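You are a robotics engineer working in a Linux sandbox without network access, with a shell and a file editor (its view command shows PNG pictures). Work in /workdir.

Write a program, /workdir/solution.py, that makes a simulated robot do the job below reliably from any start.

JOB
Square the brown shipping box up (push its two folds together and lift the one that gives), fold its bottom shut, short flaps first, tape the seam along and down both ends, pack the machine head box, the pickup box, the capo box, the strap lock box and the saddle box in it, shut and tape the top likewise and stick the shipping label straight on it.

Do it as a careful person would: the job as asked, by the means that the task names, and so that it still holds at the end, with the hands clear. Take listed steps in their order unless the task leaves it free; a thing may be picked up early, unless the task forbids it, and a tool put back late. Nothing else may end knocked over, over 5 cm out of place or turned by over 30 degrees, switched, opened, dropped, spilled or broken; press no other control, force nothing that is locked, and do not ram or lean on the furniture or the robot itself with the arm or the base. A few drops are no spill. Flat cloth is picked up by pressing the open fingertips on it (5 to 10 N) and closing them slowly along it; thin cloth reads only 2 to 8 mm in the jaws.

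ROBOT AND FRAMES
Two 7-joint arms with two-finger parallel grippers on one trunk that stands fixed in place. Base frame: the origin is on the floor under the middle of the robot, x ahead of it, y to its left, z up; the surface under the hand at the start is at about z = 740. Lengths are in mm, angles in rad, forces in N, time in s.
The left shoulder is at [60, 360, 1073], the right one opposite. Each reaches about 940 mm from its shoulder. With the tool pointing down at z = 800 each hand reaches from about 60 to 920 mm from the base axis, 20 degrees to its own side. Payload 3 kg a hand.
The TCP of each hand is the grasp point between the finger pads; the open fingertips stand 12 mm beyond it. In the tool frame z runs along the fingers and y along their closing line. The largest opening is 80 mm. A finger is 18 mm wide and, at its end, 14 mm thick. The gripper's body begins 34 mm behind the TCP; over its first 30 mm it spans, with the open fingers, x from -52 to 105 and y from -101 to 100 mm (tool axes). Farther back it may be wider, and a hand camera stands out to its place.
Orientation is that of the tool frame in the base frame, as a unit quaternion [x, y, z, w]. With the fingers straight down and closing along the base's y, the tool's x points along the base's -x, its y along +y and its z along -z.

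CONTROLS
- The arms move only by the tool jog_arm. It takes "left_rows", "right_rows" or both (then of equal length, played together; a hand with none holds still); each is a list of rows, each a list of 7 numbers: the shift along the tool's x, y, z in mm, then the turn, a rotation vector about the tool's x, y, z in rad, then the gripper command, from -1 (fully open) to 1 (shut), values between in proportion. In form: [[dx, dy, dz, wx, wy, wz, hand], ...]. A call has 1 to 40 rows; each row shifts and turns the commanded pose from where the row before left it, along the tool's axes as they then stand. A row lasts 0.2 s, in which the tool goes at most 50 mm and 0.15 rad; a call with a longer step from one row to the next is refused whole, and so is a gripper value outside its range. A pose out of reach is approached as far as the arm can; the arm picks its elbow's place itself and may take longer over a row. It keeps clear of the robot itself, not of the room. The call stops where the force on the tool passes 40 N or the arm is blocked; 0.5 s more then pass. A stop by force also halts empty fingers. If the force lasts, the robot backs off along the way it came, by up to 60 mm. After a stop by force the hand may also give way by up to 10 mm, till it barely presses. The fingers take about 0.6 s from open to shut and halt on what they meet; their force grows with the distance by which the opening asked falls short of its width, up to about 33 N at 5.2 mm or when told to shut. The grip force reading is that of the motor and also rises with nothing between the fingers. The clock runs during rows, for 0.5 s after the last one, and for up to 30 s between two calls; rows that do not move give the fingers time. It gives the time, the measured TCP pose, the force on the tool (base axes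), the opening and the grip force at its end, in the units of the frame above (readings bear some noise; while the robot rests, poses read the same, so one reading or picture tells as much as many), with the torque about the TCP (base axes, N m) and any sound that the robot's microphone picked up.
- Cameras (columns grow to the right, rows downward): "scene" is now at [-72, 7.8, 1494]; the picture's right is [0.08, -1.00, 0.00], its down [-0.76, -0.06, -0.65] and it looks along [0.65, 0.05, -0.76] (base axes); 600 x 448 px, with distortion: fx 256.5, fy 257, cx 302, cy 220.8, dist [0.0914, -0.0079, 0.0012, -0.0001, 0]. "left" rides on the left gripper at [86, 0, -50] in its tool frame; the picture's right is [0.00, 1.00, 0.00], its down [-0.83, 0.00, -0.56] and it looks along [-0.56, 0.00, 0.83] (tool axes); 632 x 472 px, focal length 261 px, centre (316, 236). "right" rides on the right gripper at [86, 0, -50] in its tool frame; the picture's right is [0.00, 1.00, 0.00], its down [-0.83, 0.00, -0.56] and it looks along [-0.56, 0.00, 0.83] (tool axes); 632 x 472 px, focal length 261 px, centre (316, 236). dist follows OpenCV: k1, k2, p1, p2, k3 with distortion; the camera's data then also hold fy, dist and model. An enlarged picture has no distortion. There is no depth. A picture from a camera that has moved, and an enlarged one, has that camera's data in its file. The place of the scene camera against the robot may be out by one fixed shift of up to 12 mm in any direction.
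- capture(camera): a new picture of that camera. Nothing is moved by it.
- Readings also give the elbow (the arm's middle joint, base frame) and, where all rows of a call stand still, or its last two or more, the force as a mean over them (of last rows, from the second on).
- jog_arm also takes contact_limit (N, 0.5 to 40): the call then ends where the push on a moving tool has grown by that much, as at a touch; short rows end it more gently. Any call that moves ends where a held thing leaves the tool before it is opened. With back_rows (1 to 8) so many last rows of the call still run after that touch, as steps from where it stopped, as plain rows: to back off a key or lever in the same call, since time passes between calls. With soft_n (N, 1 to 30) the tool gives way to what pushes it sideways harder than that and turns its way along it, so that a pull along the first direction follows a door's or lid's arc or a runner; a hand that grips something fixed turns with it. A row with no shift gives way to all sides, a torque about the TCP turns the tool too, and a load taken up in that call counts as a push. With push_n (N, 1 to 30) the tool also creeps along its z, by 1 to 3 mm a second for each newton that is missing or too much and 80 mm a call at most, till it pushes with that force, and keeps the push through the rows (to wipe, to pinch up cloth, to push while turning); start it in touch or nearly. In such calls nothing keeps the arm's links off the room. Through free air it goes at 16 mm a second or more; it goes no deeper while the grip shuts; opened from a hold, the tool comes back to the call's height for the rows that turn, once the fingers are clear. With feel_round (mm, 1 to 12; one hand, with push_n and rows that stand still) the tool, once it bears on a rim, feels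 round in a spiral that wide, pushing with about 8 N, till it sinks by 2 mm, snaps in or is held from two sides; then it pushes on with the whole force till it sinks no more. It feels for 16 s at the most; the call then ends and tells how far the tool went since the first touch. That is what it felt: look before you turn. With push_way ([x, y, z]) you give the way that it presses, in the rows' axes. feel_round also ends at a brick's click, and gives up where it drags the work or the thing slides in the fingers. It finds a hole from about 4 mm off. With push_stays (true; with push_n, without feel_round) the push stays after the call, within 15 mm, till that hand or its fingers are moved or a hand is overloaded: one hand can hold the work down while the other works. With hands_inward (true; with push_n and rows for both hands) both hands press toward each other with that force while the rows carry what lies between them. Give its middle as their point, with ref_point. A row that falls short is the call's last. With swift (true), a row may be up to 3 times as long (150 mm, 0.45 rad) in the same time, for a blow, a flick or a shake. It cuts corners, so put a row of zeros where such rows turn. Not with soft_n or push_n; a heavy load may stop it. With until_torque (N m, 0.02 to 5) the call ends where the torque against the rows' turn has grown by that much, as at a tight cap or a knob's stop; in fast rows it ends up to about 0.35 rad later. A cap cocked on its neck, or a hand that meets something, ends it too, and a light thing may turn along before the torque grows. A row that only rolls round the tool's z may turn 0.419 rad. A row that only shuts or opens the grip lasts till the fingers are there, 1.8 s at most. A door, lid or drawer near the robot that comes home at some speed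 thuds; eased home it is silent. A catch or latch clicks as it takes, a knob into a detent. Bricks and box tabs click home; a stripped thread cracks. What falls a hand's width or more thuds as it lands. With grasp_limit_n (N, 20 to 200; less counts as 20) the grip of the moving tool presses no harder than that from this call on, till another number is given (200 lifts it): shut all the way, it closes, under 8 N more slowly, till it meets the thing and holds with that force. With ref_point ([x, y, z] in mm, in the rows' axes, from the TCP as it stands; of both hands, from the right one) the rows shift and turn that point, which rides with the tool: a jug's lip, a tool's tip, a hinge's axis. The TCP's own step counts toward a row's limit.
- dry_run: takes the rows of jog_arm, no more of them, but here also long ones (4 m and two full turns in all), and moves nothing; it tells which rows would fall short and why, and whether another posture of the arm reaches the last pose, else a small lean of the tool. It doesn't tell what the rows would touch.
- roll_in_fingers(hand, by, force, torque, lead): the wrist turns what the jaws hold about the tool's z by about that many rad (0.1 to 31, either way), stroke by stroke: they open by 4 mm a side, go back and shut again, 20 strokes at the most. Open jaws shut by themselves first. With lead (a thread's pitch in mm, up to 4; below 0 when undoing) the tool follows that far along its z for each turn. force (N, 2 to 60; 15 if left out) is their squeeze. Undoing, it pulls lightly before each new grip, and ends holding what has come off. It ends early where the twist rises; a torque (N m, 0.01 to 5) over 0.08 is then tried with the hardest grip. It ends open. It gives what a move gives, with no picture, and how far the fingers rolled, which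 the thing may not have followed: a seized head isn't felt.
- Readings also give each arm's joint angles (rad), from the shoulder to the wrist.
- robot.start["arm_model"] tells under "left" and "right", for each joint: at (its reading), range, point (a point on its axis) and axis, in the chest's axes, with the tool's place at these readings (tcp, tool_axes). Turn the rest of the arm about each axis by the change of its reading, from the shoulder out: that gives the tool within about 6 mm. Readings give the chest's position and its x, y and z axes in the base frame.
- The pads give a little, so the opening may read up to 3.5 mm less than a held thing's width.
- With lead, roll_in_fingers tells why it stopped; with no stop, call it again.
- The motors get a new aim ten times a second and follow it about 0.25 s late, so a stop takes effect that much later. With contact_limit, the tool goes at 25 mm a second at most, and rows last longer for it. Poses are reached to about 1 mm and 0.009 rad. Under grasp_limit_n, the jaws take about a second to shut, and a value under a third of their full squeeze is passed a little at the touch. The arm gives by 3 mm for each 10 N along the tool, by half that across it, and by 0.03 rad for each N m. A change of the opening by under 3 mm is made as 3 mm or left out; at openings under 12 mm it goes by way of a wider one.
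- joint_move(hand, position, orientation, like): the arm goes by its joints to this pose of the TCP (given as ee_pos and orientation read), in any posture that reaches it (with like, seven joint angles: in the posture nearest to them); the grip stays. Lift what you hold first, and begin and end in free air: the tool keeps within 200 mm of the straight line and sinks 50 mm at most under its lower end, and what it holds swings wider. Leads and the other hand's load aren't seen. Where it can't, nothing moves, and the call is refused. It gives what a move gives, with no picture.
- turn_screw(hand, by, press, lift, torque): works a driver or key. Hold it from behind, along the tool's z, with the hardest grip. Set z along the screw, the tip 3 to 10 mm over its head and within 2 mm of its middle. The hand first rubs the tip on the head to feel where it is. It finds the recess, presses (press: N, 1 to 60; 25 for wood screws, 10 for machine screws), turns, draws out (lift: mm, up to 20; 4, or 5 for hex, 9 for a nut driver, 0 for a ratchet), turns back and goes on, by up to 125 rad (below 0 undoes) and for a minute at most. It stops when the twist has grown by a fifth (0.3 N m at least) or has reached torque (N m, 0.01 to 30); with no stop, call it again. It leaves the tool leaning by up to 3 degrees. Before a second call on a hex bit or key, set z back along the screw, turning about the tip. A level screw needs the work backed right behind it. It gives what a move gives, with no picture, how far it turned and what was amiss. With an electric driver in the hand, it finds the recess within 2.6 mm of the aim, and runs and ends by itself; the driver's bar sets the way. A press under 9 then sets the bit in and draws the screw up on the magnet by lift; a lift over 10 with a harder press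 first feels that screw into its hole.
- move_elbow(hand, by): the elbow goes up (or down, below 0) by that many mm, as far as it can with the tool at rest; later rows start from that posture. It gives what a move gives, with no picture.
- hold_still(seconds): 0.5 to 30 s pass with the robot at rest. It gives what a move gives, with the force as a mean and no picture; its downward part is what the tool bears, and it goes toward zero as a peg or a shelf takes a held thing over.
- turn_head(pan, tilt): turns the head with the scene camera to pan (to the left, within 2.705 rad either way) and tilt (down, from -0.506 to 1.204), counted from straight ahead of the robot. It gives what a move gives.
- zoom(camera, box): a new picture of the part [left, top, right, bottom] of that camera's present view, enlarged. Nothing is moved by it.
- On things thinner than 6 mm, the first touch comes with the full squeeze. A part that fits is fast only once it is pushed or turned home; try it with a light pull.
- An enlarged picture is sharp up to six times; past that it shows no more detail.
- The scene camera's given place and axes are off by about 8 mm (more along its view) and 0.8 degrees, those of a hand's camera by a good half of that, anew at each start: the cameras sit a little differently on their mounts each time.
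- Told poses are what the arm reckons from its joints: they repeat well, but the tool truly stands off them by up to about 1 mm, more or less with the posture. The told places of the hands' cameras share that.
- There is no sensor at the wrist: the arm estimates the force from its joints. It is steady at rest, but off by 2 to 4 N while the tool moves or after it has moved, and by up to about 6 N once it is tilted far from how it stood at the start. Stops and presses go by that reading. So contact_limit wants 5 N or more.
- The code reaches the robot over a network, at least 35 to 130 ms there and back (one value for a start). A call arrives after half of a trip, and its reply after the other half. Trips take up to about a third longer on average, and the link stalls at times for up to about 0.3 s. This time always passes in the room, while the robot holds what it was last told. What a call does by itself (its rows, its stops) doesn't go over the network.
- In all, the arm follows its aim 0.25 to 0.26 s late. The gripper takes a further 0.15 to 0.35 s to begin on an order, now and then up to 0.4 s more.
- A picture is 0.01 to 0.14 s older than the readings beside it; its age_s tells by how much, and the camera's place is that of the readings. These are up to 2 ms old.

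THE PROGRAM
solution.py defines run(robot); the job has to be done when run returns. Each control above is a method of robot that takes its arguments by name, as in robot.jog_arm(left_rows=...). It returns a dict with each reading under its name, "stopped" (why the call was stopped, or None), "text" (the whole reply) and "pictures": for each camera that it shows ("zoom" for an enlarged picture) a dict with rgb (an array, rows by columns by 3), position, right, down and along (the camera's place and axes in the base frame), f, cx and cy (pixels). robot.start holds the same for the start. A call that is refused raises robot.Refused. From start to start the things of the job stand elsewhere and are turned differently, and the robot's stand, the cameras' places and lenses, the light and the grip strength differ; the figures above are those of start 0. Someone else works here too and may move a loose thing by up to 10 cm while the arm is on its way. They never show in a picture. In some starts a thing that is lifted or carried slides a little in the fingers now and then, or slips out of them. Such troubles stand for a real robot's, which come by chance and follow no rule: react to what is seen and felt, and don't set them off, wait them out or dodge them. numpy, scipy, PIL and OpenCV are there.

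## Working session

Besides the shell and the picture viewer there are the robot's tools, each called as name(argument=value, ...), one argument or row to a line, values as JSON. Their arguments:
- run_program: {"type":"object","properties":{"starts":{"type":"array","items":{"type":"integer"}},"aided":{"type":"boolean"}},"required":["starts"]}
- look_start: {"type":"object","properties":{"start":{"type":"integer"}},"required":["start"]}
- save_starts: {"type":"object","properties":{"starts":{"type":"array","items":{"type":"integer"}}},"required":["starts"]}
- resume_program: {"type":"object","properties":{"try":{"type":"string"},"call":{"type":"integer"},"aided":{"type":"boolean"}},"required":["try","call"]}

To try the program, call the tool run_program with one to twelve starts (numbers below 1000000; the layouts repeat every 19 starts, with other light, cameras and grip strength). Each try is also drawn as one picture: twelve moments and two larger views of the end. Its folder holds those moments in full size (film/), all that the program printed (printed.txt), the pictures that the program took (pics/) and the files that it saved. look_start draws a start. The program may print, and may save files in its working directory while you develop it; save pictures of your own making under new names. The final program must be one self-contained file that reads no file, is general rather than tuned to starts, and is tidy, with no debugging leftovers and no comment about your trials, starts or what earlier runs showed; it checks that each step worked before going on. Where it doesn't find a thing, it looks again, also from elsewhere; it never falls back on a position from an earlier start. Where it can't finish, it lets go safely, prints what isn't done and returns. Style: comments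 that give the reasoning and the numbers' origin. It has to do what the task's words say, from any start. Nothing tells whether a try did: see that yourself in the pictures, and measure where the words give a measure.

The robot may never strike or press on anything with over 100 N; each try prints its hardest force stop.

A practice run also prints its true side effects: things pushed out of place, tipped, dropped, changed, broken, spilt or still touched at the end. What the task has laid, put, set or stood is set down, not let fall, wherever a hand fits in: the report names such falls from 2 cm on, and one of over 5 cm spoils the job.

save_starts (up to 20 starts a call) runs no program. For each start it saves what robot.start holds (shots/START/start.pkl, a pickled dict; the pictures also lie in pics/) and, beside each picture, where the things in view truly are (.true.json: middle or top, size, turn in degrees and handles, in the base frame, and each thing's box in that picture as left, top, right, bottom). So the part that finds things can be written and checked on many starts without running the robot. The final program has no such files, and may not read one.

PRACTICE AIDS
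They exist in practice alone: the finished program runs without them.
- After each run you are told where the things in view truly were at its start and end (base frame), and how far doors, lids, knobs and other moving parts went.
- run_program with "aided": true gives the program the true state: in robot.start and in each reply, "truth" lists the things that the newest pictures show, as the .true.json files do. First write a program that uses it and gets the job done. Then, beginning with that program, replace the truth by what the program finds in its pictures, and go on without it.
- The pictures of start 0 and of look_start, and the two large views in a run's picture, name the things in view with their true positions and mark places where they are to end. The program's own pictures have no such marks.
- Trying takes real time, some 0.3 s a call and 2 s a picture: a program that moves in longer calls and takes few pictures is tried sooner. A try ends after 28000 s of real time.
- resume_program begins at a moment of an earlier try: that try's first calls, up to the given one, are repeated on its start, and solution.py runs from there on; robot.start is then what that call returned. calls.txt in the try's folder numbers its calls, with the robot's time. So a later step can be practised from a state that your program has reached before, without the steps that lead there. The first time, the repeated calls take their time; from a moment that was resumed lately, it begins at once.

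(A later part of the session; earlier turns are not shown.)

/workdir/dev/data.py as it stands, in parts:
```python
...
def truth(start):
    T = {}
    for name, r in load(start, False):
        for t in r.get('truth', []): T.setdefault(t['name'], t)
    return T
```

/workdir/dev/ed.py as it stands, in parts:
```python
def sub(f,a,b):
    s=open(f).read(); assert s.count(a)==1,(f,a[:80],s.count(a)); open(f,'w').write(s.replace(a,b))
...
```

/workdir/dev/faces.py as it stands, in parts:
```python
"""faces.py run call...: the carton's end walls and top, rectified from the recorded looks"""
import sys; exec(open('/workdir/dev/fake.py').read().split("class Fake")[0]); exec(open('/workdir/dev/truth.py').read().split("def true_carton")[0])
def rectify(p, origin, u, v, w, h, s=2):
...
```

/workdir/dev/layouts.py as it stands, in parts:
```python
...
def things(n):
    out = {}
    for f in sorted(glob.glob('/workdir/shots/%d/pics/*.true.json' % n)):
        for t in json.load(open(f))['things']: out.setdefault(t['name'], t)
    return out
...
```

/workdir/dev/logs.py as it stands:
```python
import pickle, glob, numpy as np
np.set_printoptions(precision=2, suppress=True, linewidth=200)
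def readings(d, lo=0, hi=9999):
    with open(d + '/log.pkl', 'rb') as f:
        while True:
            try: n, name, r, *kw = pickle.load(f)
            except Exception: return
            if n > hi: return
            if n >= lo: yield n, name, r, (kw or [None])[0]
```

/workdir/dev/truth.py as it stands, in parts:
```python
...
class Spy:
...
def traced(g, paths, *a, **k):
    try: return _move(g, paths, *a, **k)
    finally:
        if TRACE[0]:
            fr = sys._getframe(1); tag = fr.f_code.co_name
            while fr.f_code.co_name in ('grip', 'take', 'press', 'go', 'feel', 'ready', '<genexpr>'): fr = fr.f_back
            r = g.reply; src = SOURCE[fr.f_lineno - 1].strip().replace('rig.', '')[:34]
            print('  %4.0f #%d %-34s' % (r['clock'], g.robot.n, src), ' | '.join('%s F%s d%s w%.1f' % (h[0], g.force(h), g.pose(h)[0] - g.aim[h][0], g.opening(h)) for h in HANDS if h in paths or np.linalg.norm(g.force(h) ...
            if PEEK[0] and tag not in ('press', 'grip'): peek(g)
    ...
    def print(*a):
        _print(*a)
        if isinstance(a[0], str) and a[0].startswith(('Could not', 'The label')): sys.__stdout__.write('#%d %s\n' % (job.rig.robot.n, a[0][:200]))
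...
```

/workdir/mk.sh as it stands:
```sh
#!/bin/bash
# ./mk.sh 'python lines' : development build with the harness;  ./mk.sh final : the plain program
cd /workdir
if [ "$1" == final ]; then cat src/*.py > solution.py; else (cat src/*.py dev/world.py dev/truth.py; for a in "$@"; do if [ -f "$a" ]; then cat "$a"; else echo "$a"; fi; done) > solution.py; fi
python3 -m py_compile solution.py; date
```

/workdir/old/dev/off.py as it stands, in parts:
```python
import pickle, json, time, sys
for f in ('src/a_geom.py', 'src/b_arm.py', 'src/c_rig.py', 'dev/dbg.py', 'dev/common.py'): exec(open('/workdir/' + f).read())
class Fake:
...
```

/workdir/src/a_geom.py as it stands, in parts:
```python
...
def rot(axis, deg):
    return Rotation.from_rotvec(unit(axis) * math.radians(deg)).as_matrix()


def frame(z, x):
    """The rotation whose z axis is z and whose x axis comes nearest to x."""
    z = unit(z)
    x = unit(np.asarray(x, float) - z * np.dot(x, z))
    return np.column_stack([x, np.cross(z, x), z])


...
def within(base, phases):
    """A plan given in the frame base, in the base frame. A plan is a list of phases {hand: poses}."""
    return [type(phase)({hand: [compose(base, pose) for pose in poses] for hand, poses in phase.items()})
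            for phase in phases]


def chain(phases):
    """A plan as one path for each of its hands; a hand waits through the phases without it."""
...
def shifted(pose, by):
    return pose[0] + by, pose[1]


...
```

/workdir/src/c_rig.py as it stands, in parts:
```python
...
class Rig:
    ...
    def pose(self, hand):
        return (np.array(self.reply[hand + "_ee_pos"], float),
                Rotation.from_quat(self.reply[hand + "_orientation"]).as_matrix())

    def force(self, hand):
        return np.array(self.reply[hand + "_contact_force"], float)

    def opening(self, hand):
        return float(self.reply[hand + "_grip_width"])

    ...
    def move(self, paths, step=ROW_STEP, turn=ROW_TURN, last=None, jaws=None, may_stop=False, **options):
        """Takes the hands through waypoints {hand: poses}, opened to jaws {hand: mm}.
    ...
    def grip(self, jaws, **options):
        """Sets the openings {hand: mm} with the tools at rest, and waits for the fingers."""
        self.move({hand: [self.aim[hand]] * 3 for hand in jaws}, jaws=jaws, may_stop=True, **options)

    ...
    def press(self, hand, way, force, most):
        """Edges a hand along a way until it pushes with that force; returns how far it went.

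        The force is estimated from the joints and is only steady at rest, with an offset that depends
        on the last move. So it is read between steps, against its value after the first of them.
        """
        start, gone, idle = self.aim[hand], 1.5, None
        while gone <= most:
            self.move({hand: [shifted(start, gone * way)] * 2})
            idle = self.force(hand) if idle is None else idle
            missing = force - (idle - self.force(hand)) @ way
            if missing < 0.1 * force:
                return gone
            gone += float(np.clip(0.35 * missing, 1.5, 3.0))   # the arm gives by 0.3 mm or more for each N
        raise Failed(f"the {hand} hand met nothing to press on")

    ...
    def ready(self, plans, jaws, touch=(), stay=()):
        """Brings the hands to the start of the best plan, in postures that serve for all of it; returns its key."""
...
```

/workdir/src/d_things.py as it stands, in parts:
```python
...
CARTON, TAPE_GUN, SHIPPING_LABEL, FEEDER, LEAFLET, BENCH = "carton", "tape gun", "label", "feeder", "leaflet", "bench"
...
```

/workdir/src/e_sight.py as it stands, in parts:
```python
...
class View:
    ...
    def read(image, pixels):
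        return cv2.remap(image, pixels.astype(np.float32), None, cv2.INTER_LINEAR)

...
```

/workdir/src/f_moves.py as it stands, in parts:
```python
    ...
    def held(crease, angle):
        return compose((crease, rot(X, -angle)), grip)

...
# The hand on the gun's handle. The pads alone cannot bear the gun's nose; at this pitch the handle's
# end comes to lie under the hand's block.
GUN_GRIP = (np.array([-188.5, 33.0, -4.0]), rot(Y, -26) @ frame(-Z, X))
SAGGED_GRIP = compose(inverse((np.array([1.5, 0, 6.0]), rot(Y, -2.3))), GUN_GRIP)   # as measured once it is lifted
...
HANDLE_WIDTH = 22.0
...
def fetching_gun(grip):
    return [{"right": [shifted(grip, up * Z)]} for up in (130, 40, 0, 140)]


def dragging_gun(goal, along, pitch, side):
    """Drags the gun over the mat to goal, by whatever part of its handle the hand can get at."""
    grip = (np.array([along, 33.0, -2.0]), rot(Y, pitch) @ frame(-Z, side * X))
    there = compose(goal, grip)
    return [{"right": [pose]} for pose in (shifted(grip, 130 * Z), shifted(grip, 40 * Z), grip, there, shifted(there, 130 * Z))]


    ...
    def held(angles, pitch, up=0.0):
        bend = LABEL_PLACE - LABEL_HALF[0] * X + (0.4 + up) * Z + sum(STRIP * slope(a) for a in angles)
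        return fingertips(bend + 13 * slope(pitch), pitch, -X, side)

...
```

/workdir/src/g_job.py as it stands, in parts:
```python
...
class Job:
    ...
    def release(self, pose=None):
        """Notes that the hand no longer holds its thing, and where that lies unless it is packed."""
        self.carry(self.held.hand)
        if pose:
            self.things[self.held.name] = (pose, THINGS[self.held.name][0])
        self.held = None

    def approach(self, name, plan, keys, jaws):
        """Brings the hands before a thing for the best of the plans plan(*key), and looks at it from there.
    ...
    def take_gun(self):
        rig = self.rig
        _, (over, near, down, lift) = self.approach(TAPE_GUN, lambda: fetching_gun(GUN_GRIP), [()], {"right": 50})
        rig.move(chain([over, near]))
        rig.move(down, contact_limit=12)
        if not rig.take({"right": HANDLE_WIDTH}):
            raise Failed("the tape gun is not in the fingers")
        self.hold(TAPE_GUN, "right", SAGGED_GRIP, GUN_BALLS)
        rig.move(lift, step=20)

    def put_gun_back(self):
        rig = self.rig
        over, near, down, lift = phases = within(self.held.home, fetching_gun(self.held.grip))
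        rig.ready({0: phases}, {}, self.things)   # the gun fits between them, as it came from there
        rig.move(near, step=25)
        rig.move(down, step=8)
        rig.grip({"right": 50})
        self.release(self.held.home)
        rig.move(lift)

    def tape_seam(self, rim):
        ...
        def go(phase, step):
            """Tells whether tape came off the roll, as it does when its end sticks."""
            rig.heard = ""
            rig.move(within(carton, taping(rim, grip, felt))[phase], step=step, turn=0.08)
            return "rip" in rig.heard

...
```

```bash
cd /workdir; sed -n '/== step 6/,$p' runs/086_start68/trace.txt | grep -v "REFUSED\|^   plan" | cut -c1-46,92-175 | sed -n 8,75p
```

```text
   look #211 carton sl share 0.80 of 1728 move53.0, -18.0, 877.0] y-46.0 t90 bbf:42 fbf:42 lbf:87.4 lw:89.2 rbf:87.4 rw:89.2 6s
   held #214 tape gun shift [-0.9  0.  -3.8] t
   377 #215 move(chain([over, down]), step=12, F[ 0.3  1.5 -0.5] d[ 0.1 -0.4 -0.1] w22.1
   379 #216 go(1, 10)                          F[0.4 0.7 0.8] d[-0.  -0.8 -0.7] w22.1
   380 #217 feel(-X, 4.5, 6 + WALL_GIVE)       F[-0.5  0.2 -0.4] d[ 0.2 -0.  -0.4] w22.1
   381 #218 feel(-X, 4.5, 6 + WALL_GIVE)       F[0.3 1.5 0.6] d[ 0.2 -0.1  0.2] w22.1
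   382 #219 feel(-X, 4.5, 6 + WALL_GIVE)       F[-0.1  1.5  1.9] d[ 0.1 -0.3 -0.2] w22.1
   383 #220 feel(-X, 4.5, 6 + WALL_GIVE)       F[0.7 1.3 1. ] d[-0.3 -0.2 -0.4] w22.1
   384 #221 feel(-X, 4.5, 6 + WALL_GIVE)       F[ 0.6 -0.4  1. ] d[ 0.1 -0.8  0.1] w22.1
   385 #222 feel(-X, 4.5, 6 + WALL_GIVE)       F[ 2.3 -0.2  0.5] d[ 0.3 -1.3  0.3] w22.1
   386 #223 feel(-X, 4.5, 6 + WALL_GIVE)       F[ 2.4 -1.2  0.4] d[ 1.  -1.6  0. ] w22.1
   387 #224 feel(-X, 4.5, 6 + WALL_GIVE)       F[ 4.3 -1.5 -0.8] d[ 0.9 -1.8  0.6] w22.1
   396 #226 laid = {"near end": go(2, 5)}      F[ 0.4  1.8 -0.2] d[-0.6 -0.8  0.1] w22.1
   398 #227 feel(-Z, 10, 4 + TOP_GIVE)         F[ 1.2  2.  -0.9] d[-0.7 -0.5 -0.2] w22.1
   399 #228 feel(-Z, 10, 4 + TOP_GIVE)         F[-0.4  1.  -1. ] d[-0.8 -0.3 -0.2] w22.1
   NOTE #229 jog_arm ['heard: rip']
   400 #229 feel(-Z, 10, 4 + TOP_GIVE)         F[0.8 0.5 7. ] d[-0.7 -0.   1.9] w22.1
   401 #230 feel(-Z, 10, 4 + TOP_GIVE)         F[ 1.4  0.1 10.8] d[-1.1 -0.1  3.4] w22.1
   NOTE #231 jog_arm ['heard: rip']
   403 #231 go(3, 6)                           F[ 0.2 -0.2 12.4] d[-0.7 -0.9  3.6] w22.1
   404 #232 move({"left": over["left"]}, step= F[ 0.6 -0.4 12.8] d[-0.3 -0.7  3.6] w22.1
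   414 #236 move(down, step=15, last=GENTLY)  | r F[ 1.6  1.5 10.5] d[-0.6 -0.4  3.5] w22.1
   NOTE #237 jog_arm ['heard: rip, rip, rip, r
   420 #237 laid["seam"] = go(4, 10)          | r F[ 0.2 -0.1  3.6] d[-1.  -0.7  0.8] w22.4
   NOTE #238 jog_arm ['heard: rip']
   427 #238 laid["far end"] = go(5, 5) | go(6,| r F[-2.8  4.   1.2] d[-1.9  1.1 -0.5] w22.4
   NOTE #239 jog_arm ['heard: rip']
   430 #239 laid["far end"] = go(5, 5) | go(6,| r F[-3.   3.8  0.1] d[-2.   1.1  0. ] w23.4
   435 #240 go(7, 4)                          | r F[-0.7  0.7 -1.1] d[-0.4 -0.4  0.6] w23.4
   436 #241 move({"right": [shifted(aim["right| r F[-0.8  1.7  0.5] d[-1.4 -0.1  0.4] w23.4
   437 #242 move({"right": [shifted(aim["right| r F[-3.8  4.9  1.7] d[-3.1  1.4  1.5] w23.4
   438 #243 move({"right": [shifted(aim["right| r F[-6.6  8.6  3.2] d[-4.1  1.4  2.4] w23.4
   439 #244 move({"right": [shifted(aim["right| r F[-7.3  9.9  4.9] d[-5.4  2.9  3.2] w23.7
   440 #245 move({"right": [shifted(aim["right| r F[-7.   9.7  7.9] d[-6.2  3.5  4.1] w23.9
   442 #246 go(8, 8)                          | r F[-0.4  1.   0.3] d[-0.7  0.4 -0.1] w23.9
   444 #247 move(over)                        
   NOTE #250 joint_move ['heard: snap']
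   462 #255 move(near, step=25)               
   463 #256 move(down, step=8)                
   465 #257 grip({"right": 50})               
   467 #258 move(lift)                        
Could not tape its bottom: no tape came off al
   look #275 tape gun slr share 0.89 of 2127 ms
   496 #276 move(chain([over, near]))         
   498 #277 move(down, contact_limit=12)      
   500 #278 if not take({"right": HANDLE_WIDTH
   NOTE #279 jog_arm ['stopped in row 7 (rightmanded pose is now the measured one']
   502 #279 move(lift, step=20)               
Could not tape its bottom: stopped in row 7 (r commanded pose is now the measured one.
   look #289 tape gun s share 0.90 of 880 move
   posture off by 0.22
   555 #339 key = self.ready({key: within(befo
   look #342 tape gun slr share 0.88 of 2095 m3s
   557 #343 move(chain([over, near]))         
   559 #344 move(down, contact_limit=12)      
   561 #345 if not take({"right": HANDLE_WIDTH
   564 #346 move(lift, step=20)               
   look #357 carton sl share 0.87 of 1636 move.0, -18.0, 877.0] y-46.0 t90 bbf:90.3 fbf:90.2 lbf:90 lw:89.6 rbf:90 3s
   held #360 tape gun shift [-1.4  0.  -2.2] t
   589 #361 move(chain([over, down]), step=12,| r F[0.3 2.  0. ] d[0.1 0.3 0.1] w22.1
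   590 #362 go(1, 10)                         | r F[1.7 1.9 1.6] d[ 0.1 -0.3 -0.9] w22.1
   591 #363 feel(-X, 4.5, 6 + WALL_GIVE)      | r F[0.5 1.  0.9] d[-0.1  0.  -0.6] w22.1
   592 #364 feel(-X, 4.5, 6 + WALL_GIVE)      | r F[1.1 1.1 0.5] d[-0.2 -0.   0.3] w22.1
   593 #365 feel(-X, 4.5, 6 + WALL_GIVE)      | r F[1.5 1.7 0.5] d[-0.2 -0.1 -0.2] w22.1
   594 #366 feel(-X, 4.5, 6 + WALL_GIVE)      | r F[-0.6  2.   1.3] d[ 0.4  0.  -0.4] w22.1
   595 #367 feel(-X, 4.5, 6 + WALL_GIVE)      | r F[-0.9  1.2 -0.5] d[ 0.2 -0.4 -0.2] w22.1
   596 #368 feel(-X, 4.5, 6 + WALL_GIVE)      | r F[2.  0.5 0.5] d[ 0.9 -0.7 -0.2] w22.1
   597 #369 feel(-X, 4.5, 6 + WALL_GIVE)      | r F[ 0.7 -0.7  0.6] d[ 1.3 -0.9  0.1] w22.1
```

```bash
cd /workdir; cat > /tmp/d4.py <<'E'
exec(open('/workdir/dev/logs.py').read()); import re
from scipy.spatial.transform import Rotation
for d in sorted(glob.glob('runs/08[46]_*')):
    if not glob.glob(d+'/trace.txt'): continue
    L=open(d+'/trace.txt').read().split('\n'); groups=[]; cur=[]
    for l in L:
        m=re.search(r'#(\d+) (feel\(-X|laid = )',l)
        if m: cur.append((int(m.group(1)),m.group(2)))
        elif cur and 'NOTE' not in l: groups.append(cur); cur=[]
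    if not groups: continue
    R={n:(r if isinstance(r,str) else {k:v for k,v in r.items() if k not in('pictures','truth')}) for n,_,r,_ in readings(d)}
    for g in groups:
        f=[n for n,k in g if k[0]=='f']; go=[n for n,k in g if k[0]=='l']
        w=np.array([0.695,-0.719,0]); ax=np.array([0.719,0.695,0])
        F=lambda n:np.array(R[n]['right_contact_force'])@w; T=lambda n:np.array(R[n]['right_torque'])@ax; P=lambda n:np.array(R[n]['right_ee_pos'])@w
        idle=np.mean([F(n) for n in f[:3]]); t0=np.mean([T(n) for n in f[:3]])
        heard=' '.join(R[n].get('heard','') for n in range(f[0],go[0]+1)) if go else '-'
        print(d[5:],f[-1],'grip %.0f'%R[f[-1]]['right_finger_force'],'F',np.round([F(n)-idle for n in f[-4:]],1),'T0 %.2f'%t0,np.round([T(n)-t0 for n in f[-4:]],2),'w',R[f[-1]]['right_grip_width'],heard.count('rip'))
E
python3 /tmp/d4.py
```

```text
084_start57 203 grip 29 F [1.5 1.  1.7 2.8] T0 0.32 [-0.08 -0.4  -0.62 -0.8 ] w 22.1 2
084_start57 514 grip 29 F [1.2 0.6 2.2 4.2] T0 0.23 [ 0.07 -0.   -0.16 -0.32] w 22.1 2
084_start59 183 grip 39 F [-1.   1.1  3.7  5.3] T0 0.14 [-0.08 -0.26 -0.43 -0.51] w 22.1 2
084_start59 620 grip 39 F [0.2 0.7 1.9 3.9] T0 0.04 [ 0.05 -0.17 -0.4  -0.58] w 22.1 3
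084_start60 188 grip 42 F [0.2 3.4 2.3 5.3] T0 -0.02 [-0.07 -0.61 -0.38 -0.56] w 22.1 2
084_start60 524 grip 42 F [1.1 3.1 3.5 4. ] T0 0.06 [-0.13 -0.39 -0.55 -0.61] w 22.1 1
084_start60 572 grip 42 F [0.6 0.6 3.2 4.4] T0 -0.01 [ 0.02  0.02 -0.3  -0.39] w 22.1 0
084_start60 620 grip 41 F [-0.7  1.   3.2  4.4] T0 0.15 [-0.07 -0.33 -0.43 -0.52] w 22.1 1
084_start67 204 grip 37 F [2.  3.3 4.8 5.2] T0 -0.01 [-0.36 -0.41 -0.64 -0.83] w 22.0 2
084_start67 267 grip 37 F [-1.1  2.3  2.8  4.7] T0 0.06 [-0.21 -0.41 -0.79 -0.79] w 22.0 2
084_start67 580 grip 37 F [-1.6  0.5  1.2  3.1] T0 0.02 [-0.09  0.01  0.08 -0.21] w 22.0 1
086_start58 221 grip 28 F [2.2 2.  2.4 3.7] T0 -0.32 [-0.18 -0.42 -0.6  -0.49] w 22.0 2
086_start58 286 grip 27 F [0.8 2.8 3.7 4.5] T0 -0.32 [-0.38 -0.46 -0.54 -0.69] w 22.0 2
086_start58 645 grip 27 F [4.  3.9 4.  4.8] T0 -0.16 [-0.76 -0.77 -0.91 -0.76] w 22.8 4
086_start61 193 grip 23 F [2.9 3.5 3.7 4. ] T0 -0.06 [-0.38 -0.49 -0.62 -0.61] w 22.3 2
086_start61 589 grip 23 F [2.9 3.  3.  3.7] T0 0.03 [-0.53 -0.71 -0.68 -0.67] w 22.7 4
086_start64 203 grip 29 F [1.8 3.5 3.5 4.9] T0 0.03 [-0.19 -0.39 -0.54 -0.59] w 22.1 2
086_start64 511 grip 29 F [-0.6  1.   1.9  3.9] T0 0.00 [ 0.1  -0.18 -0.35 -0.46] w 22.0 3
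086_start65 208 grip 20 F [3.6 3.8 3.9 4.6] T0 0.06 [-0.59 -0.53 -0.52 -0.53] w 23.2 0
086_start65 271 grip 20 F [2.8 3.3 3.3 4.3] T0 0.07 [-0.38 -0.47 -0.41 -0.52] w 22.4 0
086_start65 358 grip 20 F [3.5 4.  3.4 3.8] T0 0.16 [-0.6  -0.67 -0.56 -0.53] w 23.2 0
086_start66 264 grip 25 F [1.  1.9 3.2 4.4] T0 -0.05 [-0.23 -0.41 -0.47 -0.53] w 22.2 2
086_start66 600 grip 25 F [3.7 3.8 4.2 4.7] T0 0.05 [-0.62 -0.7  -0.69 -0.67] w 22.2 3
086_start68 224 grip 21 F [1.5 2.6 3.4 4.9] T0 0.08 [-0.22 -0.34 -0.39 -0.37] w 22.1 0
086_start68 373 grip 20 F [2.2 3.  2.9 4.4] T0 0.09 [-0.58 -0.57 -0.58 -0.59] w 22.6 1
086_start69 221 grip 32 F [0.8 1.7 3.6 5.3] T0 0.03 [-0.3  -0.55 -0.63 -0.73] w 22.0 2
086_start69 616 grip 31 F [0.2 2.4 2.8 4.3] T0 0.03 [-0.07 -0.17 -0.36 -0.53] w 22.0 3
086_start70 188 grip 24 F [2.3 3.2 4.  4.2] T0 -0.18 [-0.24 -0.37 -0.39 -0.61] w 22.1 2
086_start70 562 grip 24 F [2.5 3.3 3.5 4. ] T0 -0.22 [-0.26 -0.35 -0.38 -0.41] w 22.2 3
```

```bash
cd /workdir; PYTHONPATH=dev python3 - <<'E'
from ed import *
sub('src/f_moves.py','''# end comes to lie under the hand's block.
GUN_GRIP = (np.array([-188.5, 33.0, -4.0]), rot(Y, -26) @ frame(-Z, X))''','''# end comes to lie under the hand's block. One fingertip stands against the roll, or the 4 N with which
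# the tape has to be rolled onto a wall would prise weak jaws open.
GUN_GRIP = (np.array([-173.0, 33.0, -4.0]), rot(Y, -26) @ frame(-Z, X))''')
sub('src/f_moves.py','''    return [{"right": [shifted(grip, up * Z)]} for up in (130, 40, 0, 140)]''',
'''    """Comes down behind the roll and nudges that, so as to be sure to touch it."""
    return [{"right": [shifted(grip, by)]} for by in (130 * Z - 8 * X, 40 * Z - 8 * X, -8 * X, 3 * X, 140 * Z)]''')
sub('src/g_job.py','''        _, (over, near, down, lift) = self.approach(TAPE_GUN, lambda: fetching_gun(GUN_GRIP), [()], {"right": 50})
        rig.move(chain([over, near]))
        rig.move(down, contact_limit=12)
''','''        _, (over, near, down, nudge, lift) = self.approach(TAPE_GUN, lambda: fetching_gun(GUN_GRIP), [()], {"right": 50})
        rig.move(chain([over, near]))
        rig.move(down, contact_limit=12)
        rig.grip({"right": HANDLE_WIDTH + 8})
        rig.move(nudge, step=2)
''')
sub('src/g_job.py','''        over, near, down, lift = phases = within(self.held.home, fetching_gun(self.held.grip))
        rig.ready({0: phases}, {}, self.things)   # the gun fits between them, as it came from there
        rig.move(near, step=25)
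        rig.move(down, step=8)
        rig.grip({"right": 50})
        self.release(self.held.home)
        rig.move(lift)
''','''        _, near, down, away = phases = within(self.held.home, returning_gun(self.held.grip))
        rig.ready({0: phases}, {}, self.things)   # the gun fits between them, as it came from there
        rig.move(near, step=25)
        rig.move(down, step=8)
        rig.grip({"right": 50})
        self.release(self.held.home)
        rig.move(away, step=25)
''')
sub('src/f_moves.py','''def dragging_gun(''','''def returning_gun(grip):
    return [{"right": [shifted(grip, by) for by in phase]} for phase in ([130 * Z], [40 * Z], [0 * Z], [-8 * X, 140 * Z - 8 * X])]


def dragging_gun(''')
sub('src/c_rig.py','''        start, gone, idle = self.aim[hand], 1.5, None
        while gone <= most:
            self.move({hand: [shifted(start, gone * way)] * 2})
''','''        start, gone, idle, opening = self.aim[hand], 1.5, None, self.opening(hand)
        while gone <= most:
            self.move({hand: [shifted(start, gone * way)] * 5})
''')
sub('src/c_rig.py','''            if missing < 0.1 * force:
''','''            if missing < 0.1 * force or self.opening(hand) > opening + 0.2:   # the jaws bear no more
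''')
E
python3 - <<'E'
import re
s=open('/workdir/dev/truth.py').read()
s=s.replace("""' | '.join('%s F%s d%s w%.1f' % (h[0], g.force(h), g.pose(h)[0] - g.aim[h][0], g.opening(h))""","""' | '.join('%s F%s d%s T%.2f w%.1f' % (h[0], g.force(h), g.pose(h)[0] - g.aim[h][0], np.array(r.get(h + '_torque', [0, 0, 0])) @ JOB.things[CARTON][0][1][:, 1] if CARTON in JOB.things else 0, g.opening(h))""")
open('/workdir/dev/truth.py','w').write(s)
E
./mk.sh 'FROM=((86,65),6)' 'UNTIL=6'; timeout 300 python3 dev/fake.py 8 6
```

```text
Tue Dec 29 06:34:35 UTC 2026
L8 [1 W(515,69,-46)n4:0.1 W(515,45,-46)n1:0.3] [6 0.3#4 0.3#0] clock 246 cpu 106 [('make_room>work_place>reserve_at', 36), ('make_room>clear_goods>in_the_way>reserve_at', 22)]
```

resume_program(
  try="runs/086_start65",
  call=160,
  aided=true,
)

```text
start 65: the program ran to its end; ended at 549 s after 161 calls; force stops 0; side effects: post gun is still touched; picture: runs/087_start65/film.png
truly, at the start (base frame, mm): brown shipping box middle [435.0, 171.0, 742.0], turned -90.0 degrees; machine head box middle [410.0, 380.0, 759.0], turned -86.0 degrees; brown shipping box inside top [390.0, 171.0, 829.0], turned -90.0 degrees; pickup box middle [304.0, 435.0, 758.0], turned 163.0 degrees; capo box middle [490.0, 375.0, 754.0], turned -92.0 degrees; strap lock box middle [706.0, 172.0, 755.0], turned -102.0 degrees; saddle box middle [669.0, 288.0, 752.0], turned 158.0 degrees; shipping label middle [580.0, -380.0, 815.0], turned -90.0 degrees; brown shipping box back top flap middle [529.0, -1.0, 752.0], turned to 0.0 degrees (shut 90.0, open 0.0); brown shipping box back wall middle [435.0, -1.0, 752.0], turned to 178.0 degrees (shut 90.0, open 0.0); brown shipping box front top flap middle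 [529.0, 171.0, 742.0], turned to 0.0 degrees (shut 90.0, open 0.0); brown shipping box left bottom flap middle [345.0, 200.0, 749.0], turned to 0.0 degrees (shut 90.0, open 0.0); brown shipping box left wall middle [435.0, 200.0, 749.0], turned to 2.0 degrees (shut 90.0, open 0.0); brown shipping box left top flap middle [525.0, 200.0, 749.0], turned to 0.0 degrees (shut 90.0, open 0.0); shipping box leaflet middle [869.0, 130.0, 873.0], turned -90.0 degrees; brown shipping box front bottom flap middle [341.0, 171.0, 742.0], turned to 0.0 degrees (shut 90.0, open 0.0)
truly, at the end (base frame, mm): brown shipping box middle [454.0, -18.0, 877.0], turned -46.0 degrees; machine head box middle [410.0, 380.0, 759.0], turned -86.0 degrees; brown shipping box inside top [517.0, 43.0, 922.0], turned -46.0 degrees; pickup box middle [304.0, 435.0, 758.0], turned 163.0 degrees; capo box middle [490.0, 375.0, 754.0], turned -92.0 degrees; strap lock box middle [706.0, 172.0, 755.0], turned -102.0 degrees; saddle box middle [669.0, 288.0, 752.0], turned 158.0 degrees; shipping label middle [580.0, -380.0, 815.0], turned -90.0 degrees; red tape gun middle [427.0, -240.0, 899.0], turned 1.0 degrees; brown shipping box front top flap middle [454.0, -18.0, 783.0], turned to 0.6 degrees (shut 90.0, open 0.0); label feeder middle [606.0, -380.0, 777.0], turned -90.0 degrees; brown shipping box front bottom flap middle [485.0, 13.0, 928.0], turned to 90.2 degrees (shut 90.0, open 0.0); brown shipping box left bottom flap middle [466.0, 96.0, 924.0], turned to 90.0 degrees (shut 90.0, open 0.0); brown shipping box back bottom flap middle [549.0, 74.0, 928.0], turned to 90.2 degrees (shut 90.0, open 0.0); brown shipping box left wall middle [436.0, 127.0, 877.0], turned to 89.8 degrees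 (shut 90.0, open 0.0); brown shipping box left top flap middle [435.0, 127.0, 787.0], turned to -0.5 degrees (shut 90.0, open 0.0)
truly, parts that move: brown shipping box back top flap turns from 90 (shut) to 0 (open) degrees: 0 at the start, 0 to 2.1 on the way, 2 at the end; brown shipping box back wall turns from 90 (shut) to 0 (open) degrees: 178 at the start, 82.4 to 178 on the way, 90.2 at the end; brown shipping box front top flap turns from 90 (shut) to 0 (open) degrees: 0 at the start, 0 to 1.6 on the way, 0.6 at the end; brown shipping box left bottom flap turns from 90 (shut) to 0 (open) degrees: 0 at the start, 0 to 90.5 on the way, 90 at the end; brown shipping box left wall turns from 90 (shut) to 0 (open) degrees: 2 at the start, 2 to 97.6 on the way, 89.8 at the end; brown shipping box left top flap turns from 90 (shut) to 0 (open) degrees: 0 at the start, -0.5 to 0 on the way, -0.5 at the end; brown shipping box front bottom flap turns from 90 (shut) to 0 (open) degrees: 0 at the start, -0.4 to 90.3 on the way, 90.2 at the end; brown shipping box back bottom flap turns from 90 (shut) to 0 (open) degrees: 0 at the start, -9.7 to 90.3 on the way, 90.2 at the end
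#174 Could not tape its bottom: no posture of the arms serves for the move.
#229 Could not tape its bottom: no posture of the arms serves for the move.
#320 Could not tape its bottom: no posture of the arms serves for the move.
FAILED step 6
```

```bash
cd /workdir; grep -v "REFUSED" runs/087_start65/trace.txt | cut -c1-175 | head -75
```

```text
resumed at clock 264.0 saved 263.6
== step 6 at call 160, clock 264, real 0: tape its bottom
   plan () 0.1
   plan None -9.0
Could not tape its bottom: no posture of the arms serves for the move.
   plan () 0.2
   312 #189 key = self.ready({key: within(befo r F[ 1.1 -0.4 -1.7] d[-0.   0.8  0.1] T-0.20 w50.4
   look #192 tape gun slr share 0.88 of 1833 moved [-1.  -1.4] -0.1  ERR [-1.4 -0.7] -0.1  2s
   314 #193 move(chain([over, near]))          r F[-0.2  0.5 -1.7] d[0.  1.3 0.9] T-0.34 w50.4
   317 #194 move(down, contact_limit=12)       r F[-0.5  0.4  3.7] d[-0.8  1.6  1.7] T0.02 w50.4
   318 #195 grip({"right": HANDLE_WIDTH + 8})  r F[-0.3  0.8  3.4] d[-0.7  1.4  1.6] T0.02 w30.5
   320 #196 move(nudge, step=2)                r F[-1.8 -0.1  4.3] d[-1.9  1.3  1.3] T-0.13 w30.5
   322 #197 if not take({"right": HANDLE_WIDTH r F[-1.1  0.4  3.4] d[-1.5  0.8  1.3] T0.00 w22.1
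   324 #198 move(lift, step=20)                r F[ 0.6  0.5 -5.7] d[-1.9 -0.2  1. ] T0.01 w22.1
   plan (0, 40) 0.4
   posture off by 0.14
   posture off by 0.13
   posture off by 0.11
   look #207 carton sl share 0.77 of 1948 moved [-0.6 -0.6] -0.2  ERR [ 1.1 -0.9] -0.2 BOX [453.0, -18.0, 877.0] y-46.0 t90 bbf:41.9 fbf:41.8 lbf:87.2 lw:89.4 rbf:87.2 rw:89.4
   held #210 tape gun shift [ 6.7  0.  -2.3] turn [-0.   0.3 -0. ] ERR [-0.9 -0.8  0.3]
   345 #211 move(chain([over, down]), step=12, l F[ 1.2 -0.8 21.4] d[ 0.3 -0.2  7.6] T0.16 w78.1 | r F[ 1.9  0.5 -7. ] d[-0.2 -0.6  0.4] T0.23 w22.1
   347 #212 go(1, 10)                          l F[ 1.4 -1.  21.3] d[ 0.3 -0.2  7.5] T0.16 w78.1 | r F[ 1.2 -1.1 -6.3] d[ 0.2  0.6 -0.1] T0.02 w22.1
   349 #213 feel(-X, 4.5, 6 + WALL_GIVE)       l F[ 1.5 -0.9 21.2] d[ 0.3 -0.2  7.5] T0.17 w78.1 | r F[ 1.4 -0.8 -6.9] d[-0.1  0.3  0.3] T0.08 w22.1
   350 #214 feel(-X, 4.5, 6 + WALL_GIVE)       l F[ 1.5 -1.  21.2] d[ 0.3 -0.2  7.5] T0.17 w78.1 | r F[ 2.4 -0.6 -6.3] d[0.2 0.2 0.1] T0.02 w22.1
   352 #215 feel(-X, 4.5, 6 + WALL_GIVE)       l F[ 1.5 -1.  21.3] d[ 0.3 -0.2  7.5] T0.18 w78.1 | r F[ 2.2 -1.3 -6.2] d[0.1 0.1 0.5] T-0.01 w22.1
   354 #216 feel(-X, 4.5, 6 + WALL_GIVE)       l F[ 1.3 -0.8 21.3] d[ 0.3 -0.2  7.5] T0.18 w78.1 | r F[ 2.6 -2.1 -6.3] d[0.2 0.3 0.4] T0.03 w22.1
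   355 #217 feel(-X, 4.5, 6 + WALL_GIVE)       l F[ 1.3 -0.9 21.3] d[ 0.3 -0.2  7.5] T0.18 w78.1 | r F[ 3.4 -2.6 -6. ] d[ 0.8 -0.6  0.2] T-0.37 w22.1
   357 #218 feel(-X, 4.5, 6 + WALL_GIVE)       l F[ 1.1 -0.8 21.4] d[ 0.3 -0.2  7.5] T0.17 w78.1 | r F[ 4.1 -2.4 -5.9] d[ 1.2 -0.8  0.2] T-0.42 w22.1
   358 #219 feel(-X, 4.5, 6 + WALL_GIVE)       l F[ 1.  -0.8 21.4] d[ 0.3 -0.2  7.5] T0.18 w78.1 | r F[ 4.3 -3.3 -5.7] d[ 1.8 -1.1  0.6] T-0.47 w22.1
   360 #220 feel(-X, 4.5, 6 + WALL_GIVE)       l F[ 1.1 -0.8 21.4] d[ 0.3 -0.2  7.5] T0.16 w78.1 | r F[ 4.3 -3.2 -6.5] d[ 1.7 -1.3  0.2] T-0.33 w22.1
   362 #221 feel(-X, 4.5, 6 + WALL_GIVE)       l F[ 1.  -0.7 21.5] d[ 0.3 -0.2  7.5] T0.18 w78.1 | r F[ 5.  -3.2 -6.8] d[ 2.1 -2.4  0.4] T-0.46 w22.4
   371 #223 laid = {"near end": go(2, 5)}      l F[ 2.1 -1.5 19.8] d[ 0.3 -0.1  7.5] T0.14 w78.1 | r F[ 2.1 -1.2 -6.3] d[ 0.7 -0.4  0.2] T0.13 w22.1
   373 #224 feel(-Z, 10, 4 + TOP_GIVE)         l F[ 1.2 -1.  20.8] d[ 0.3 -0.1  7.5] T0.16 w78.1 | r F[ 1.8 -0.9 -6.2] d[ 0.6 -0.1 -0.1] T0.19 w22.1
   374 #225 feel(-Z, 10, 4 + TOP_GIVE)         l F[ 1.1 -1.  20.8] d[ 0.3 -0.1  7.5] T0.16 w78.1 | r F[ 1.3 -0.4 -5.8] d[ 0.7 -0.1  0.1] T0.18 w22.1
   NOTE #226 jog_arm ['heard: rip']
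   376 #226 feel(-Z, 10, 4 + TOP_GIVE)         l F[ 1.6 -1.3 20.5] d[ 0.3 -0.2  7.5] T0.16 w78.1 | r F[ 2.3 -0.1  2.3] d[ 0.7 -0.2  2.7] T0.19 w22.1
   377 #227 feel(-Z, 10, 4 + TOP_GIVE)         l F[ 1.5 -1.3 20.4] d[ 0.2 -0.2  7.5] T0.15 w78.1 | r F[ 2.6 -0.1  5.7] d[ 0.7 -0.2  4.2] T0.21 w22.1
   NOTE #228 jog_arm ['heard: rip']
   380 #228 go(3, 6)                           l F[ 1.5 -1.4 20.4] d[ 0.2 -0.2  7.5] T0.16 w78.1 | r F[ 3.7 -1.7  5.4] d[ 0.5 -0.7  4.3] T0.17 w22.1
   381 #229 move({"left": over["left"]}, step= l F[-0.6  0.3  0.6] d[-0.4  0.2  0.3] T-0.01 w80.1 | r F[ 2.8 -1.3  6.9] d[ 0.6 -0.5  4.3] T0.31 w22.1
   plan None -9.0
Could not tape its bottom: no posture of the arms serves for the move.
   382 #230 self.move({hand: [shifted(self.aim r F[ 0.3 -1.4 -8.5] d[ 0.6 -0.2  0.1] T0.17 w22.1
   plan 0 0.0
   NOTE #233 joint_move ['heard: snap']
   posture off by 0.10
   posture off by 0.12
   397 #241 move(near, step=25)                r F[ 0.8 -0.2 -3.6] d[-0.1  0.9  0.3] T0.22 w22.1
   398 #242 move(down, step=8)                 r F[ 0.3  0.1 -3.4] d[-0.1  1.2  0.2] T-0.35 w22.1
   401 #243 grip({"right": 50})                r F[ 1.   0.2 -0.4] d[-0.3 -0.2  0.5] T-0.12 w50.1
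   403 #244 move(away, step=25)                r F[ 1.2  0.  -1.8] d[-0.3  0.1 -0.3] T-0.09 w50.1
   plan () 0.2
   look #261 tape gun slr share 0.88 of 1834 moved [-1.  -1.5] -0.1  ERR [-1.3 -1. ] -0.2  2s
   432 #262 move(chain([over, near]))          r F[-0.3  0.8 -0.8] d[-0.6  0.8  1.1] T-0.28 w50.1
   435 #263 move(down, contact_limit=12)       r F[-0.2 -0.8  3.2] d[-0.6 -0.2  1.7] T0.01 w50.1
   436 #264 grip({"right": HANDLE_WIDTH + 8})  r F[-1.2 -0.8  3.5] d[-0.6 -0.1  1.6] T-0.05 w30.0
   438 #265 move(nudge, step=2)                r F[-3.9 -0.8  3.4] d[-1.4  0.2  1.6] T-0.05 w30.0
   440 #266 if not take({"right": HANDLE_WIDTH r F[-3.2 -0.4  2.7] d[-0.1  0.2  1.6] T-0.17 w22.1
   443 #267 move(lift, step=20)                r F[-0.2  0.5 -4.4] d[-0.  -0.5 -0.4] T-0.08 w22.1
   plan (0, 40) 0.4
   posture off by 0.12
   look #276 carton sl share 0.86 of 1682 moved [ 1.2 -1. ] 0.1  ERR [-0.1 -0.5] -0.2 BOX [453.0, -19.0, 877.0] y-46.0 t90 bbf:89.8 fbf:89.8 lbf:89.7 lw:89.8 rbf:89.7 rw:89.8 
   held #279 tape gun shift [ 6.5 -0.  -3.5] turn [-0.   0.6  0. ] ERR [-0.6 -0.5  0.3]
   460 #280 move(chain([over, down]), step=12, l F[-0.6  0.9 22. ] d[0.4 0.1 7.9] T-0.10 w80.1 | r F[ 1.7 -0.6 -6.2] d[-0.4 -0.3  0.7] T0.08 w22.1
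   462 #281 go(1, 10)                          l F[-0.8  0.1 21.8] d[ 0.3 -0.   7.8] T-0.12 w80.1 | r F[ 0.9 -1.5 -6.9] d[-0.3  0.4  0.4] T0.20 w22.1
   464 #282 feel(-X, 4.5, 6 + WALL_GIVE)       l F[-0.8  0.7 21.7] d[ 0.3 -0.   7.8] T-0.10 w80.1 | r F[ 0.9 -1.9 -7. ] d[-0.2  0.1  0.3] T0.11 w22.1
   465 #283 feel(-X, 4.5, 6 + WALL_GIVE)       l F[-0.7  0.7 21.7] d[ 0.3 -0.   7.8] T-0.10 w80.1 | r F[ 1.1 -1.4 -7.3] d[-0.   0.2 -0.1] T0.05 w22.1
   467 #284 feel(-X, 4.5, 6 + WALL_GIVE)       l F[-0.8  0.7 21.6] d[ 0.3 -0.   7.8] T-0.11 w80.1 | r F[ 1.3 -1.2 -7. ] d[-0.2 -0.2  0.4] T0.20 w22.1
   468 #285 feel(-X, 4.5, 6 + WALL_GIVE)       l F[-0.8  0.7 21.7] d[ 0.3 -0.   7.8] T-0.11 w80.1 | r F[ 1.7 -1.3 -7.1] d[-0.4 -0.   0.2] T0.03 w22.1
   470 #286 feel(-X, 4.5, 6 + WALL_GIVE)       l F[-0.8  0.7 21.7] d[ 0.3 -0.   7.8] T-0.11 w80.1 | r F[ 2.4 -2.6 -7.6] d[ 0.1 -0.3 -0.1] T-0.07 w22.1
   471 #287 feel(-X, 4.5, 6 + WALL_GIVE)       l F[-0.9  0.8 21.9] d[ 0.3 -0.   7.8] T-0.09 w80.1 | r F[ 2.5 -3.  -7.3] d[ 0.6 -1.   0.3] T-0.31 w22.1
   473 #288 feel(-X, 4.5, 6 + WALL_GIVE)       l F[-1.   0.8 21.9] d[ 0.3 -0.   7.8] T-0.10 w80.1 | r F[ 2.9 -3.  -7.1] d[ 1.1 -0.6  0.4] T-0.24 w22.1
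   475 #289 feel(-X, 4.5, 6 + WALL_GIVE)       l F[-1.1  0.9 21.8] d[ 0.3 -0.   7.8] T-0.10 w80.1 | r F[ 3.9 -3.3 -6.1] d[ 1.2 -1.1  1. ] T-0.37 w22.1
   476 #290 feel(-X, 4.5, 6 + WALL_GIVE)       l F[-1.2  0.9 21.8] d[ 0.3 -0.   7.8] T-0.10 w80.1 | r F[ 3.4 -3.7 -6.3] d[ 1.7 -1.3  0.6] T-0.45 w22.4
   486 #292 laid = {"near end": go(2, 5)}      l F[-0.6  1.4 21.3] d[ 0.2 -0.   7.8] T-0.10 w80.1 | r F[ 1.7  0.  -7.1] d[-0.8  0.4  0.2] T0.15 w22.1
```

```bash
cd /workdir && ls && wc -l src/* && cat mk.sh && ls runs | tail -15
```

```text
__pycache__
dev
mk.sh
old
pics
runs
shots
solution.py
src
start0
   155 src/a_geom.py
   387 src/b_arm.py
   209 src/c_rig.py
    98 src/d_things.py
   431 src/e_sight.py
   354 src/f_moves.py
   577 src/g_job.py
     9 src/h_run.py
  2220 total
#!/bin/bash
# ./mk.sh 'python lines' : development build with the harness;  ./mk.sh final : the plain program
cd /workdir
if [ "$1" == final ]; then cat src/*.py > solution.py; else (cat src/*.py dev/world.py dev/truth.py; for a in "$@"; do if [ -f "$a" ]; then cat "$a"; else echo "$a"; fi; done) > solution.py; fi
python3 -m py_compile solution.py; date
084_start64
084_start65
084_start66
084_start67
084_start68
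085_start62
086_start58
086_start61
086_start64
086_start65
086_start66
086_start68
086_start69
086_start70
087_start65
```

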